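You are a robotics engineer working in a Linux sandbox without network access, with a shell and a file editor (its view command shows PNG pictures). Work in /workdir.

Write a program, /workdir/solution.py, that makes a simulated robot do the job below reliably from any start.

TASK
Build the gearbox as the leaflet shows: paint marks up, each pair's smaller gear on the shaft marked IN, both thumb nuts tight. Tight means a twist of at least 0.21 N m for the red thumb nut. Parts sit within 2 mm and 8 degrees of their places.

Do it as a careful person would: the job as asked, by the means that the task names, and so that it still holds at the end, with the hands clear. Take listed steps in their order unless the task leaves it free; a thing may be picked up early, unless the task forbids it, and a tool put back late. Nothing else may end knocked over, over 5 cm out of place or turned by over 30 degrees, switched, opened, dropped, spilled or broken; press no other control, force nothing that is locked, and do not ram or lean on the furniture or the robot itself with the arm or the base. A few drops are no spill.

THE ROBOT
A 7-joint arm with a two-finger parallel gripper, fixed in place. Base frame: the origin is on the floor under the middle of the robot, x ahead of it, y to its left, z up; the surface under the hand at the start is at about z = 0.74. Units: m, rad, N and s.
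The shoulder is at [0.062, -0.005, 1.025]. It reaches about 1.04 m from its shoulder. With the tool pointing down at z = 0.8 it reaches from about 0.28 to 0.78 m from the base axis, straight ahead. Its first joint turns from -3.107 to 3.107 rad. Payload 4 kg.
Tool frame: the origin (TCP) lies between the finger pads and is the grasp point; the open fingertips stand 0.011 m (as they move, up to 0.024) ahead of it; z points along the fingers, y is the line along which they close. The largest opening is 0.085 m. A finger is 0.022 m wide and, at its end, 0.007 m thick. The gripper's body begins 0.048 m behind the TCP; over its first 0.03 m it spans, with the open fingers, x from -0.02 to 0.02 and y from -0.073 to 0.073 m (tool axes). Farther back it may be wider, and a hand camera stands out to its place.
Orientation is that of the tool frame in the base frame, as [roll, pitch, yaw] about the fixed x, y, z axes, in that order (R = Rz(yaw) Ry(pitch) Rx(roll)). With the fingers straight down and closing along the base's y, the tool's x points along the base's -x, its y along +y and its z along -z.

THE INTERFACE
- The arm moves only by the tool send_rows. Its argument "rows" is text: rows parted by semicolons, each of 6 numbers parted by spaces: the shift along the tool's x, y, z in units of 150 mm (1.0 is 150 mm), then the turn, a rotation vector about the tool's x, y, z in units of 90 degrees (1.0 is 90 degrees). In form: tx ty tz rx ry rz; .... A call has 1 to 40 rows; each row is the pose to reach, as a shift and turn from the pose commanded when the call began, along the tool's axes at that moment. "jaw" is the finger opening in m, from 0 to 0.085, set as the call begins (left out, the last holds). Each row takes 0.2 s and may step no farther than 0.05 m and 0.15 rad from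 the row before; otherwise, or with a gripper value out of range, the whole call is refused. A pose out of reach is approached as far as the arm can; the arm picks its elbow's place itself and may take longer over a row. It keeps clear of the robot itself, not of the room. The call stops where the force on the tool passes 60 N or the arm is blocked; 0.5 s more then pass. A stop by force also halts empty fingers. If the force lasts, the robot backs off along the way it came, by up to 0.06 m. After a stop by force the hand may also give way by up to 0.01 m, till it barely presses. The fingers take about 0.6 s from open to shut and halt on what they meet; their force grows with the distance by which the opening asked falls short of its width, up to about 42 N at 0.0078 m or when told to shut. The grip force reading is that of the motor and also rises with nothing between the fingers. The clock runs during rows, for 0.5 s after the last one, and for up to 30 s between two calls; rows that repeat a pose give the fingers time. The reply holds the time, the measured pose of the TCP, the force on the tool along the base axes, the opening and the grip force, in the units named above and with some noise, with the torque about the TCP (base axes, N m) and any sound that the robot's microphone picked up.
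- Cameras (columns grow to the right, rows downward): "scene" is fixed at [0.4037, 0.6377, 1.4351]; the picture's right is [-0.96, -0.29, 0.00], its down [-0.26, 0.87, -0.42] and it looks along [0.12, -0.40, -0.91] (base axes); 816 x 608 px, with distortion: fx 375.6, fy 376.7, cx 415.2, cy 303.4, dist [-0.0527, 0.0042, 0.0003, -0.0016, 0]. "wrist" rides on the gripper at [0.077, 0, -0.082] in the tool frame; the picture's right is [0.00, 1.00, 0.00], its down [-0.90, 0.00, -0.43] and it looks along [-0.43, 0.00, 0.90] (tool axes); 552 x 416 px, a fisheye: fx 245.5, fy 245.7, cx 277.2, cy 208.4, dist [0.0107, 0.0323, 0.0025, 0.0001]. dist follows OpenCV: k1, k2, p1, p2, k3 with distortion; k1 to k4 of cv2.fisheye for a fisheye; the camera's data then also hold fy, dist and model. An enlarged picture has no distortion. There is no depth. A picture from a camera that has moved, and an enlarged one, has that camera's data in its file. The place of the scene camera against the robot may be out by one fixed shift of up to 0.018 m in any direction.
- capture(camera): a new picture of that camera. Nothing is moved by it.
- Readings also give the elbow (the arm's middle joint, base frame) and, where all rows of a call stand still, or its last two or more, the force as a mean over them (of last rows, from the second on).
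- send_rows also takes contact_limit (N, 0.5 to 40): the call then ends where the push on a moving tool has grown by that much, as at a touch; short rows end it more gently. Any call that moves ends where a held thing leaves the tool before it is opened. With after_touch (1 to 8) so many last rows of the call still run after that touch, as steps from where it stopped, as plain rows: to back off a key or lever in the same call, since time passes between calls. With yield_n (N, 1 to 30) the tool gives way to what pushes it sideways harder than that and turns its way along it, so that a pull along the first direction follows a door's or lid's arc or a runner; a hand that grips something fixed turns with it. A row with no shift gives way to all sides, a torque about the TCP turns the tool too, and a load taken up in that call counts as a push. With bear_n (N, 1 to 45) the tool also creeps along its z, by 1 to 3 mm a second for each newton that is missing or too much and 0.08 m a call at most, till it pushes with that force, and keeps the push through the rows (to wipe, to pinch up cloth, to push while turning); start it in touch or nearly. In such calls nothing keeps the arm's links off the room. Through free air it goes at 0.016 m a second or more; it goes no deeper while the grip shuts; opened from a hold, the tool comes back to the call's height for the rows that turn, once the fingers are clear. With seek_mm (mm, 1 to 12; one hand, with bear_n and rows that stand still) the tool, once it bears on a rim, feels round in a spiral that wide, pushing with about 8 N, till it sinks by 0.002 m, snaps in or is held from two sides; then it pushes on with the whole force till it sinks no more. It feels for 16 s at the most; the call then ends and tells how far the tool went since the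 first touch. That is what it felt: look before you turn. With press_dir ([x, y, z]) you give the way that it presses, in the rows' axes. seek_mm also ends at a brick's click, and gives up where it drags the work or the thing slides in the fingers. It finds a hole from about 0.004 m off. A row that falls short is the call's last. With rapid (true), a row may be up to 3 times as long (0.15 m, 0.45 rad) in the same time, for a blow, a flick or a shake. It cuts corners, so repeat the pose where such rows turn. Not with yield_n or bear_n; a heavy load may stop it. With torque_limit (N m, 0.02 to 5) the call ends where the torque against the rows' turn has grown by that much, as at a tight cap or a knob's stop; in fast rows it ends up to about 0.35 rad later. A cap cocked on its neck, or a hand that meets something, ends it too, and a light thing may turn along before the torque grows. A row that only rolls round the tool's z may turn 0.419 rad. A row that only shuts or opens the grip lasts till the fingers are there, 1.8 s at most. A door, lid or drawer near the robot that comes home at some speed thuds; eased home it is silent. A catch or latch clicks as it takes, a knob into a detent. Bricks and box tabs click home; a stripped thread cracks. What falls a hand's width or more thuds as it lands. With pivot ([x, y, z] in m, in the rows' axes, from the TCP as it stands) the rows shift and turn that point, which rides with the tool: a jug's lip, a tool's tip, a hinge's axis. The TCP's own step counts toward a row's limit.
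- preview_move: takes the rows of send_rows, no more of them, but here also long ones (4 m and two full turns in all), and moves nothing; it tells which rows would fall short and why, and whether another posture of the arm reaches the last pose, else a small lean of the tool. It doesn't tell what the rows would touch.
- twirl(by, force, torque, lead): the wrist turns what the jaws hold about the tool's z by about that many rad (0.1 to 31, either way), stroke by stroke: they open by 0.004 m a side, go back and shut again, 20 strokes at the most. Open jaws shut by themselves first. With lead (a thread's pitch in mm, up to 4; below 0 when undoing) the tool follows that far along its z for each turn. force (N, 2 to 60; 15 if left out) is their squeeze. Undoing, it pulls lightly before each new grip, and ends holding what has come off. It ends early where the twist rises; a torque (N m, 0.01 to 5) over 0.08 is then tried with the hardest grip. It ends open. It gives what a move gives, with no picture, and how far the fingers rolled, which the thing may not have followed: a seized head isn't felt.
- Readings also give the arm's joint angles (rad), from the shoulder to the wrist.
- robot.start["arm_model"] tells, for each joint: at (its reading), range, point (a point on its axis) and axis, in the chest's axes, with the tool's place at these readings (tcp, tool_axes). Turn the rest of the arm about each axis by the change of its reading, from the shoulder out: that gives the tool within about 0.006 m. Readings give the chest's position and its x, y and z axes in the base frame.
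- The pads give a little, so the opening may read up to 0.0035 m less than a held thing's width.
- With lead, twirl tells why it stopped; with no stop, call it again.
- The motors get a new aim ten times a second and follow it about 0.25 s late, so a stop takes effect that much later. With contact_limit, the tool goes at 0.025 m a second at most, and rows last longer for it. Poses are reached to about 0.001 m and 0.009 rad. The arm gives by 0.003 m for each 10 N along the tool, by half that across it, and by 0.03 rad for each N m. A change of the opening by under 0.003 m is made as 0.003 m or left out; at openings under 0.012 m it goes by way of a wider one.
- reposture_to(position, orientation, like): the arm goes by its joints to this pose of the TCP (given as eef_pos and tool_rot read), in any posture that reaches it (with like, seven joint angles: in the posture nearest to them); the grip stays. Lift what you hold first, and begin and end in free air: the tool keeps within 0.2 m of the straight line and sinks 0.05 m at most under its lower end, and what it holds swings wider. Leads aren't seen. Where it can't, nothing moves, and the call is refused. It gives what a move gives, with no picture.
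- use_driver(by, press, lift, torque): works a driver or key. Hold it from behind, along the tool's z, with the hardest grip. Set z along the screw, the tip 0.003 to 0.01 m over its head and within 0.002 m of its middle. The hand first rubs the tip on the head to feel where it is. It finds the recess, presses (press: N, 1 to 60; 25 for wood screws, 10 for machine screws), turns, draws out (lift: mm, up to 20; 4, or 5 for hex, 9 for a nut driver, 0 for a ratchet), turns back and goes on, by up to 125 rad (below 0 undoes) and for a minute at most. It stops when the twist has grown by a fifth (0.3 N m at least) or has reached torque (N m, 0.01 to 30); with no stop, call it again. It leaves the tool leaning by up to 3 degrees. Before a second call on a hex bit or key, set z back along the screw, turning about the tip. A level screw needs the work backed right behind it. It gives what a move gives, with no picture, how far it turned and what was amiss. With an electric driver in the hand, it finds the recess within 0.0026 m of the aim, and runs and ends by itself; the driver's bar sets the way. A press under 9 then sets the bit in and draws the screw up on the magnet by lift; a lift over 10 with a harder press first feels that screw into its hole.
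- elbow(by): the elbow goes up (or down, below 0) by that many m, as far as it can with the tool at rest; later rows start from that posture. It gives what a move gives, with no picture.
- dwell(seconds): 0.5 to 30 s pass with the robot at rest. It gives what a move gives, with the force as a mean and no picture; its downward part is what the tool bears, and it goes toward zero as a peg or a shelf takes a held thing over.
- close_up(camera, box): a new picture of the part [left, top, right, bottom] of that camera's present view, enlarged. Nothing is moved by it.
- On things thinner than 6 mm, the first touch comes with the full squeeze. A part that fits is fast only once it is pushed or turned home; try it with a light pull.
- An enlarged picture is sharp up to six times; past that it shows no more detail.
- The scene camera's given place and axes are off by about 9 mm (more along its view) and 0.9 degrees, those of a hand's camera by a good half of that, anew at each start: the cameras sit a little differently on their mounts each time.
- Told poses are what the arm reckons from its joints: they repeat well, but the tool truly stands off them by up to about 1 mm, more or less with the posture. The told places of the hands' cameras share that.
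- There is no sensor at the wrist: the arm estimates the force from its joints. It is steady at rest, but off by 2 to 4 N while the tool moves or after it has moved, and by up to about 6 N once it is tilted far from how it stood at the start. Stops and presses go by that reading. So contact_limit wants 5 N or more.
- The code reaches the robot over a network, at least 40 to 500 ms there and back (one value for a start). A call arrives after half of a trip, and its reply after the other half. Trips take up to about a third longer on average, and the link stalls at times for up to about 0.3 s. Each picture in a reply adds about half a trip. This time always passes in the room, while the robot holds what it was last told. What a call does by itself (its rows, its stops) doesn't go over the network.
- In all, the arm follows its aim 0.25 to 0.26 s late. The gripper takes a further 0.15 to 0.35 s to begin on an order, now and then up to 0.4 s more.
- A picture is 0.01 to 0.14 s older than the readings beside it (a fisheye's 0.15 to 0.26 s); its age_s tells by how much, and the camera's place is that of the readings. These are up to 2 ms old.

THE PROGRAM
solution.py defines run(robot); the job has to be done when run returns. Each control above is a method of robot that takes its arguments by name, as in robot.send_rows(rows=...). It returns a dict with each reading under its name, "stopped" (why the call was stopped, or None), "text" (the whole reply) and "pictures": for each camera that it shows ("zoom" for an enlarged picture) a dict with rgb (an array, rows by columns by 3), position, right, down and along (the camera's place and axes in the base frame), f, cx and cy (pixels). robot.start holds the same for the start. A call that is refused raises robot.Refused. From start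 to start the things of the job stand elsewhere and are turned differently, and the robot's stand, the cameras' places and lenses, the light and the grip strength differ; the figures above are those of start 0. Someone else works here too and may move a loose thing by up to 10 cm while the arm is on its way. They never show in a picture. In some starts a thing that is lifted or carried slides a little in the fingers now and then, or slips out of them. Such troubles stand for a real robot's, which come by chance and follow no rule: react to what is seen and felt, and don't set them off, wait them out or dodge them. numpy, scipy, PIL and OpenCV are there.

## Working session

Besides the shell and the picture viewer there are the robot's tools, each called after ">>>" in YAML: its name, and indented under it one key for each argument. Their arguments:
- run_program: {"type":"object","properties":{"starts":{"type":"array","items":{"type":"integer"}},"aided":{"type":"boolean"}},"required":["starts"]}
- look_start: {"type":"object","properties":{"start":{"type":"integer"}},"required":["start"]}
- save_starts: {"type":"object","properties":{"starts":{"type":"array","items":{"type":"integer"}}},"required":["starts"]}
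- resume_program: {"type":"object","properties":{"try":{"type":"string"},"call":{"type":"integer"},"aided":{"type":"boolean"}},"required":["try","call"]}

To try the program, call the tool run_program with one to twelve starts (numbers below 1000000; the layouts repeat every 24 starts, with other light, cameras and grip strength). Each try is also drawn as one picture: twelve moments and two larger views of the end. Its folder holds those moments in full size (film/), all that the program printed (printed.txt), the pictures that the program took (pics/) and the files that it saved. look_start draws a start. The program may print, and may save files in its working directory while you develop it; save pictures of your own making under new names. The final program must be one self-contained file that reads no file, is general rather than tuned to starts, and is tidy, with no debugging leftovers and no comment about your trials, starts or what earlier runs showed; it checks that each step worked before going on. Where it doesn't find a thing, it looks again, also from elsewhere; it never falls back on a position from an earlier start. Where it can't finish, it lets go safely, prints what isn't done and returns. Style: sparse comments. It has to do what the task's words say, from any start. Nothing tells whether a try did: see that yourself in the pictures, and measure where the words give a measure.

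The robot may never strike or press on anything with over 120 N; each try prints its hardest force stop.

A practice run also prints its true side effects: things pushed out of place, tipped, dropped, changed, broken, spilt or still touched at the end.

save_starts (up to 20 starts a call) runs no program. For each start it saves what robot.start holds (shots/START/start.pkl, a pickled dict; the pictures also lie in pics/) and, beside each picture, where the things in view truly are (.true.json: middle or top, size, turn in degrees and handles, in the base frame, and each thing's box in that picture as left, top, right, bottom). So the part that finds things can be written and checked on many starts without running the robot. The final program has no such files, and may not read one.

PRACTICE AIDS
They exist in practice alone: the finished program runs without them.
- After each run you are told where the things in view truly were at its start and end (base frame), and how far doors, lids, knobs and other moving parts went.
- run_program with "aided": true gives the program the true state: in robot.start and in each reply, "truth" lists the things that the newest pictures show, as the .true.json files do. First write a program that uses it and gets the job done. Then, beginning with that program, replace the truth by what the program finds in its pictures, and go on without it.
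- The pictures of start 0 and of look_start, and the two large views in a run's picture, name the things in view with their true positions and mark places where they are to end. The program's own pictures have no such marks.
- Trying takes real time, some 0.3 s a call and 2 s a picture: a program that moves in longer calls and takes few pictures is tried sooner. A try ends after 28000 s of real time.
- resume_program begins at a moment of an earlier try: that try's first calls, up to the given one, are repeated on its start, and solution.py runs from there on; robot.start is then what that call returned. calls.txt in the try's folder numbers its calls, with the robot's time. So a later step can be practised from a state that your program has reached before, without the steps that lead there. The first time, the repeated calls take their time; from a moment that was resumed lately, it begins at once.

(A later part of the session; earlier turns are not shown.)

View /workdir/tmp/m.png

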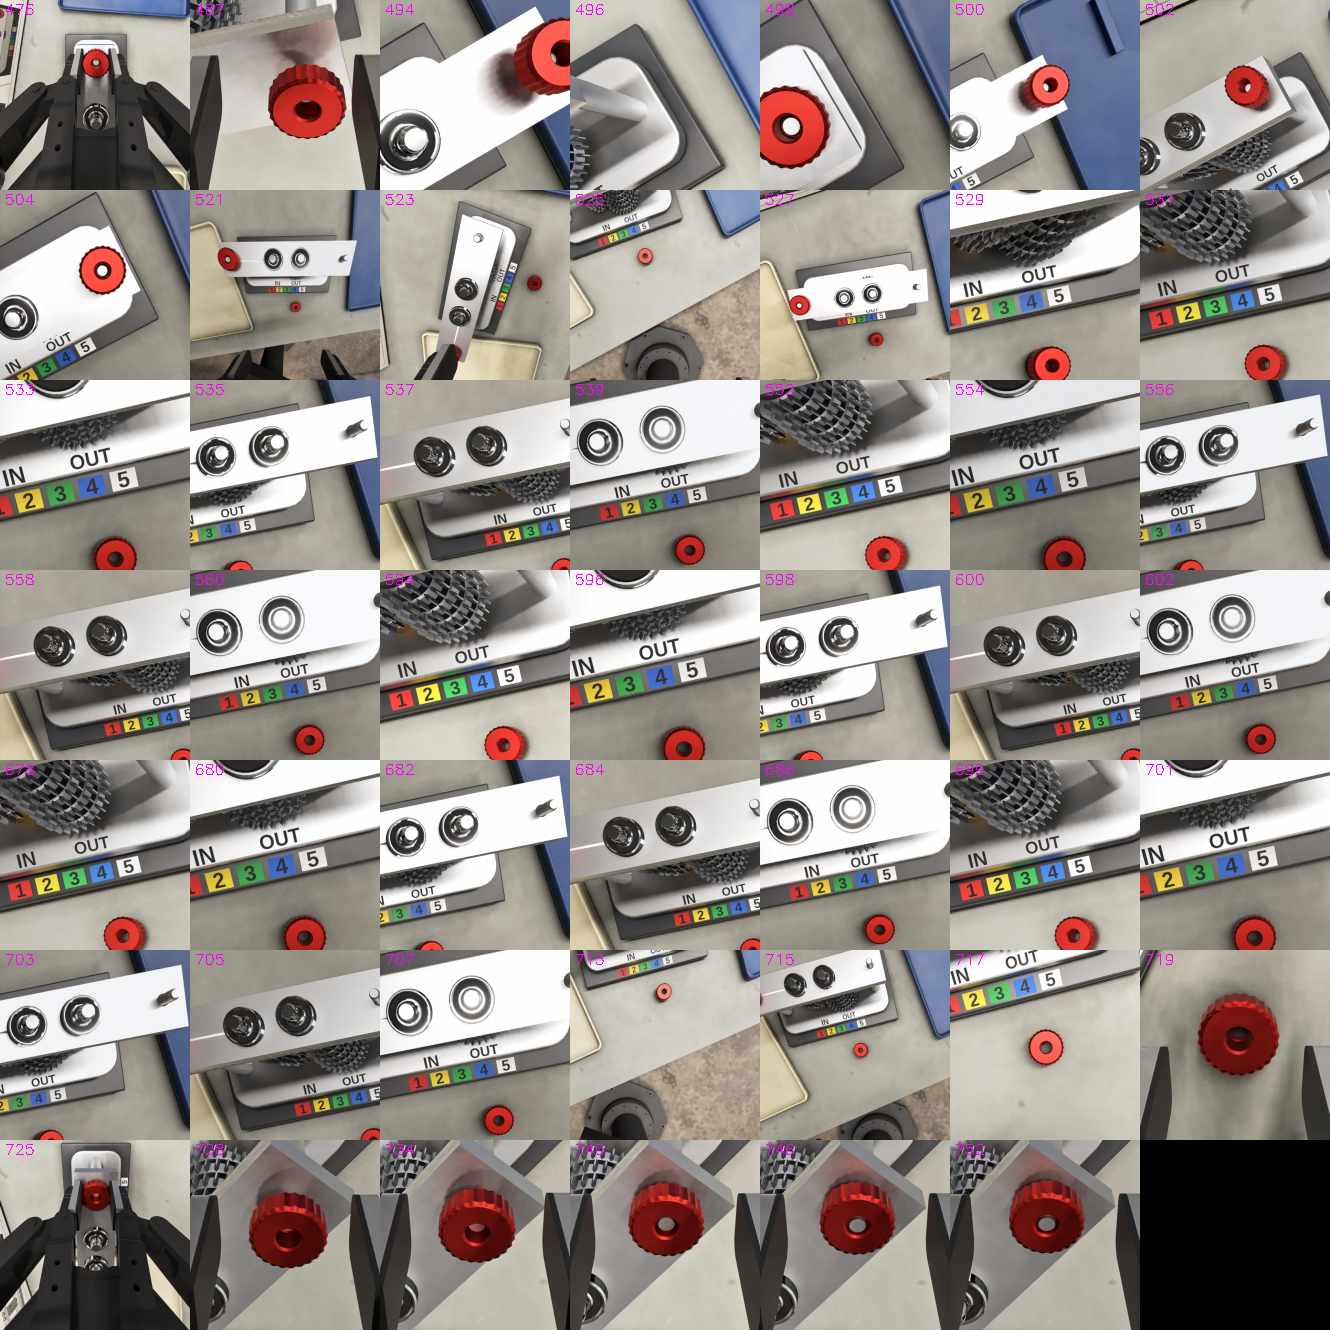

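```bash
cd /workdir && cmp solution.py tmp/sol_052_final.py && echo "identical to tested build" && python3 -m py_compile solution.py && echo compiles && wc -l solution.py && echo "--- file access / truth / imports:" && grep -nE "open\(|imwrite|imread|pickle|np\.load|np\.save|truth|^import|^from" solution.py; echo "--- comments:"; grep -nE "#" solution.py | head -80
```

```text
identical to tested build
compiles
1647 solution.py
--- file access / truth / imports:
2:import math
3:from contextlib import suppress
4:from dataclasses import dataclass, field
5:from itertools import combinations, product
7:import cv2
8:import numpy as np
9:from scipy.ndimage import maximum_filter, uniform_filter1d
10:from scipy.optimize import least_squares
11:from scipy.spatial.transform import Rotation
1010:            if not found() and self.built < PILLAR_TOP and self.plate[0] and not self.in_the_open(self.plate[0].p):
1526:    def in_the_open(self, place):
1590:            if arm.opening > SQUARELY_HELD and not self.in_the_open(arm.pose.p):
--- comments:
29:# ---------------------------------------------------------------- geometry
128:# ---------------------------------------------------------------- pictures
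278:# ---------------------------------------------------------------- the arm
362:            # The commanded pose is not told, so its estimate is drawn toward the measured one.
435:# ---------------------------------------------------------------- the end plate
436:# Its frame: origin in the middle of the dark base's top, x from IN to OUT, the numbered squares at -y.
519:# ---------------------------------------------------------------- ring-shaped parts
520:# A part's frame has its origin in the middle of its top face. Circles are edges as radius and height in mm, on the top
521:# or on the underside; face is the band that shows the paint; a boss has a radius and a height, below 0 if underneath.
658:    # One picture tells distance and a slight tip poorly, so these count only as far as the part has plainly moved.
685:# ---------------------------------------------------------------- the bearing plate
686:# Its frame: origin in the middle of its top face, x along it.
724:# ---------------------------------------------------------------- parts that have fallen, in any pose
725:# Such a pose is a row of the part's middle and of the unit vector out of its top face.
844:    # The plain side has fewer edges, and these fit the side with the boss as well.
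867:# ---------------------------------------------------------------- the job
906:    # ------------------------------------------------------------ finding things
1023:                # A drawing on the leaflet does not keep its place when seen from elsewhere.
1039:    # ------------------------------------------------------------ picking up
1163:    # ------------------------------------------------------------ parts that have fallen
1194:            # A gear that stands on edge between the shafts hardly shows against the others.
1232:            # A part that cannot be turned far enough in one go is stood squarely on its edge.
1269:    # ------------------------------------------------------------ carrying
1318:    # ------------------------------------------------------------ putting on
1449:    # ------------------------------------------------------------ the bearing plate
1591:                # A plate that is held by its edges only is laid down flat and taken anew.
```

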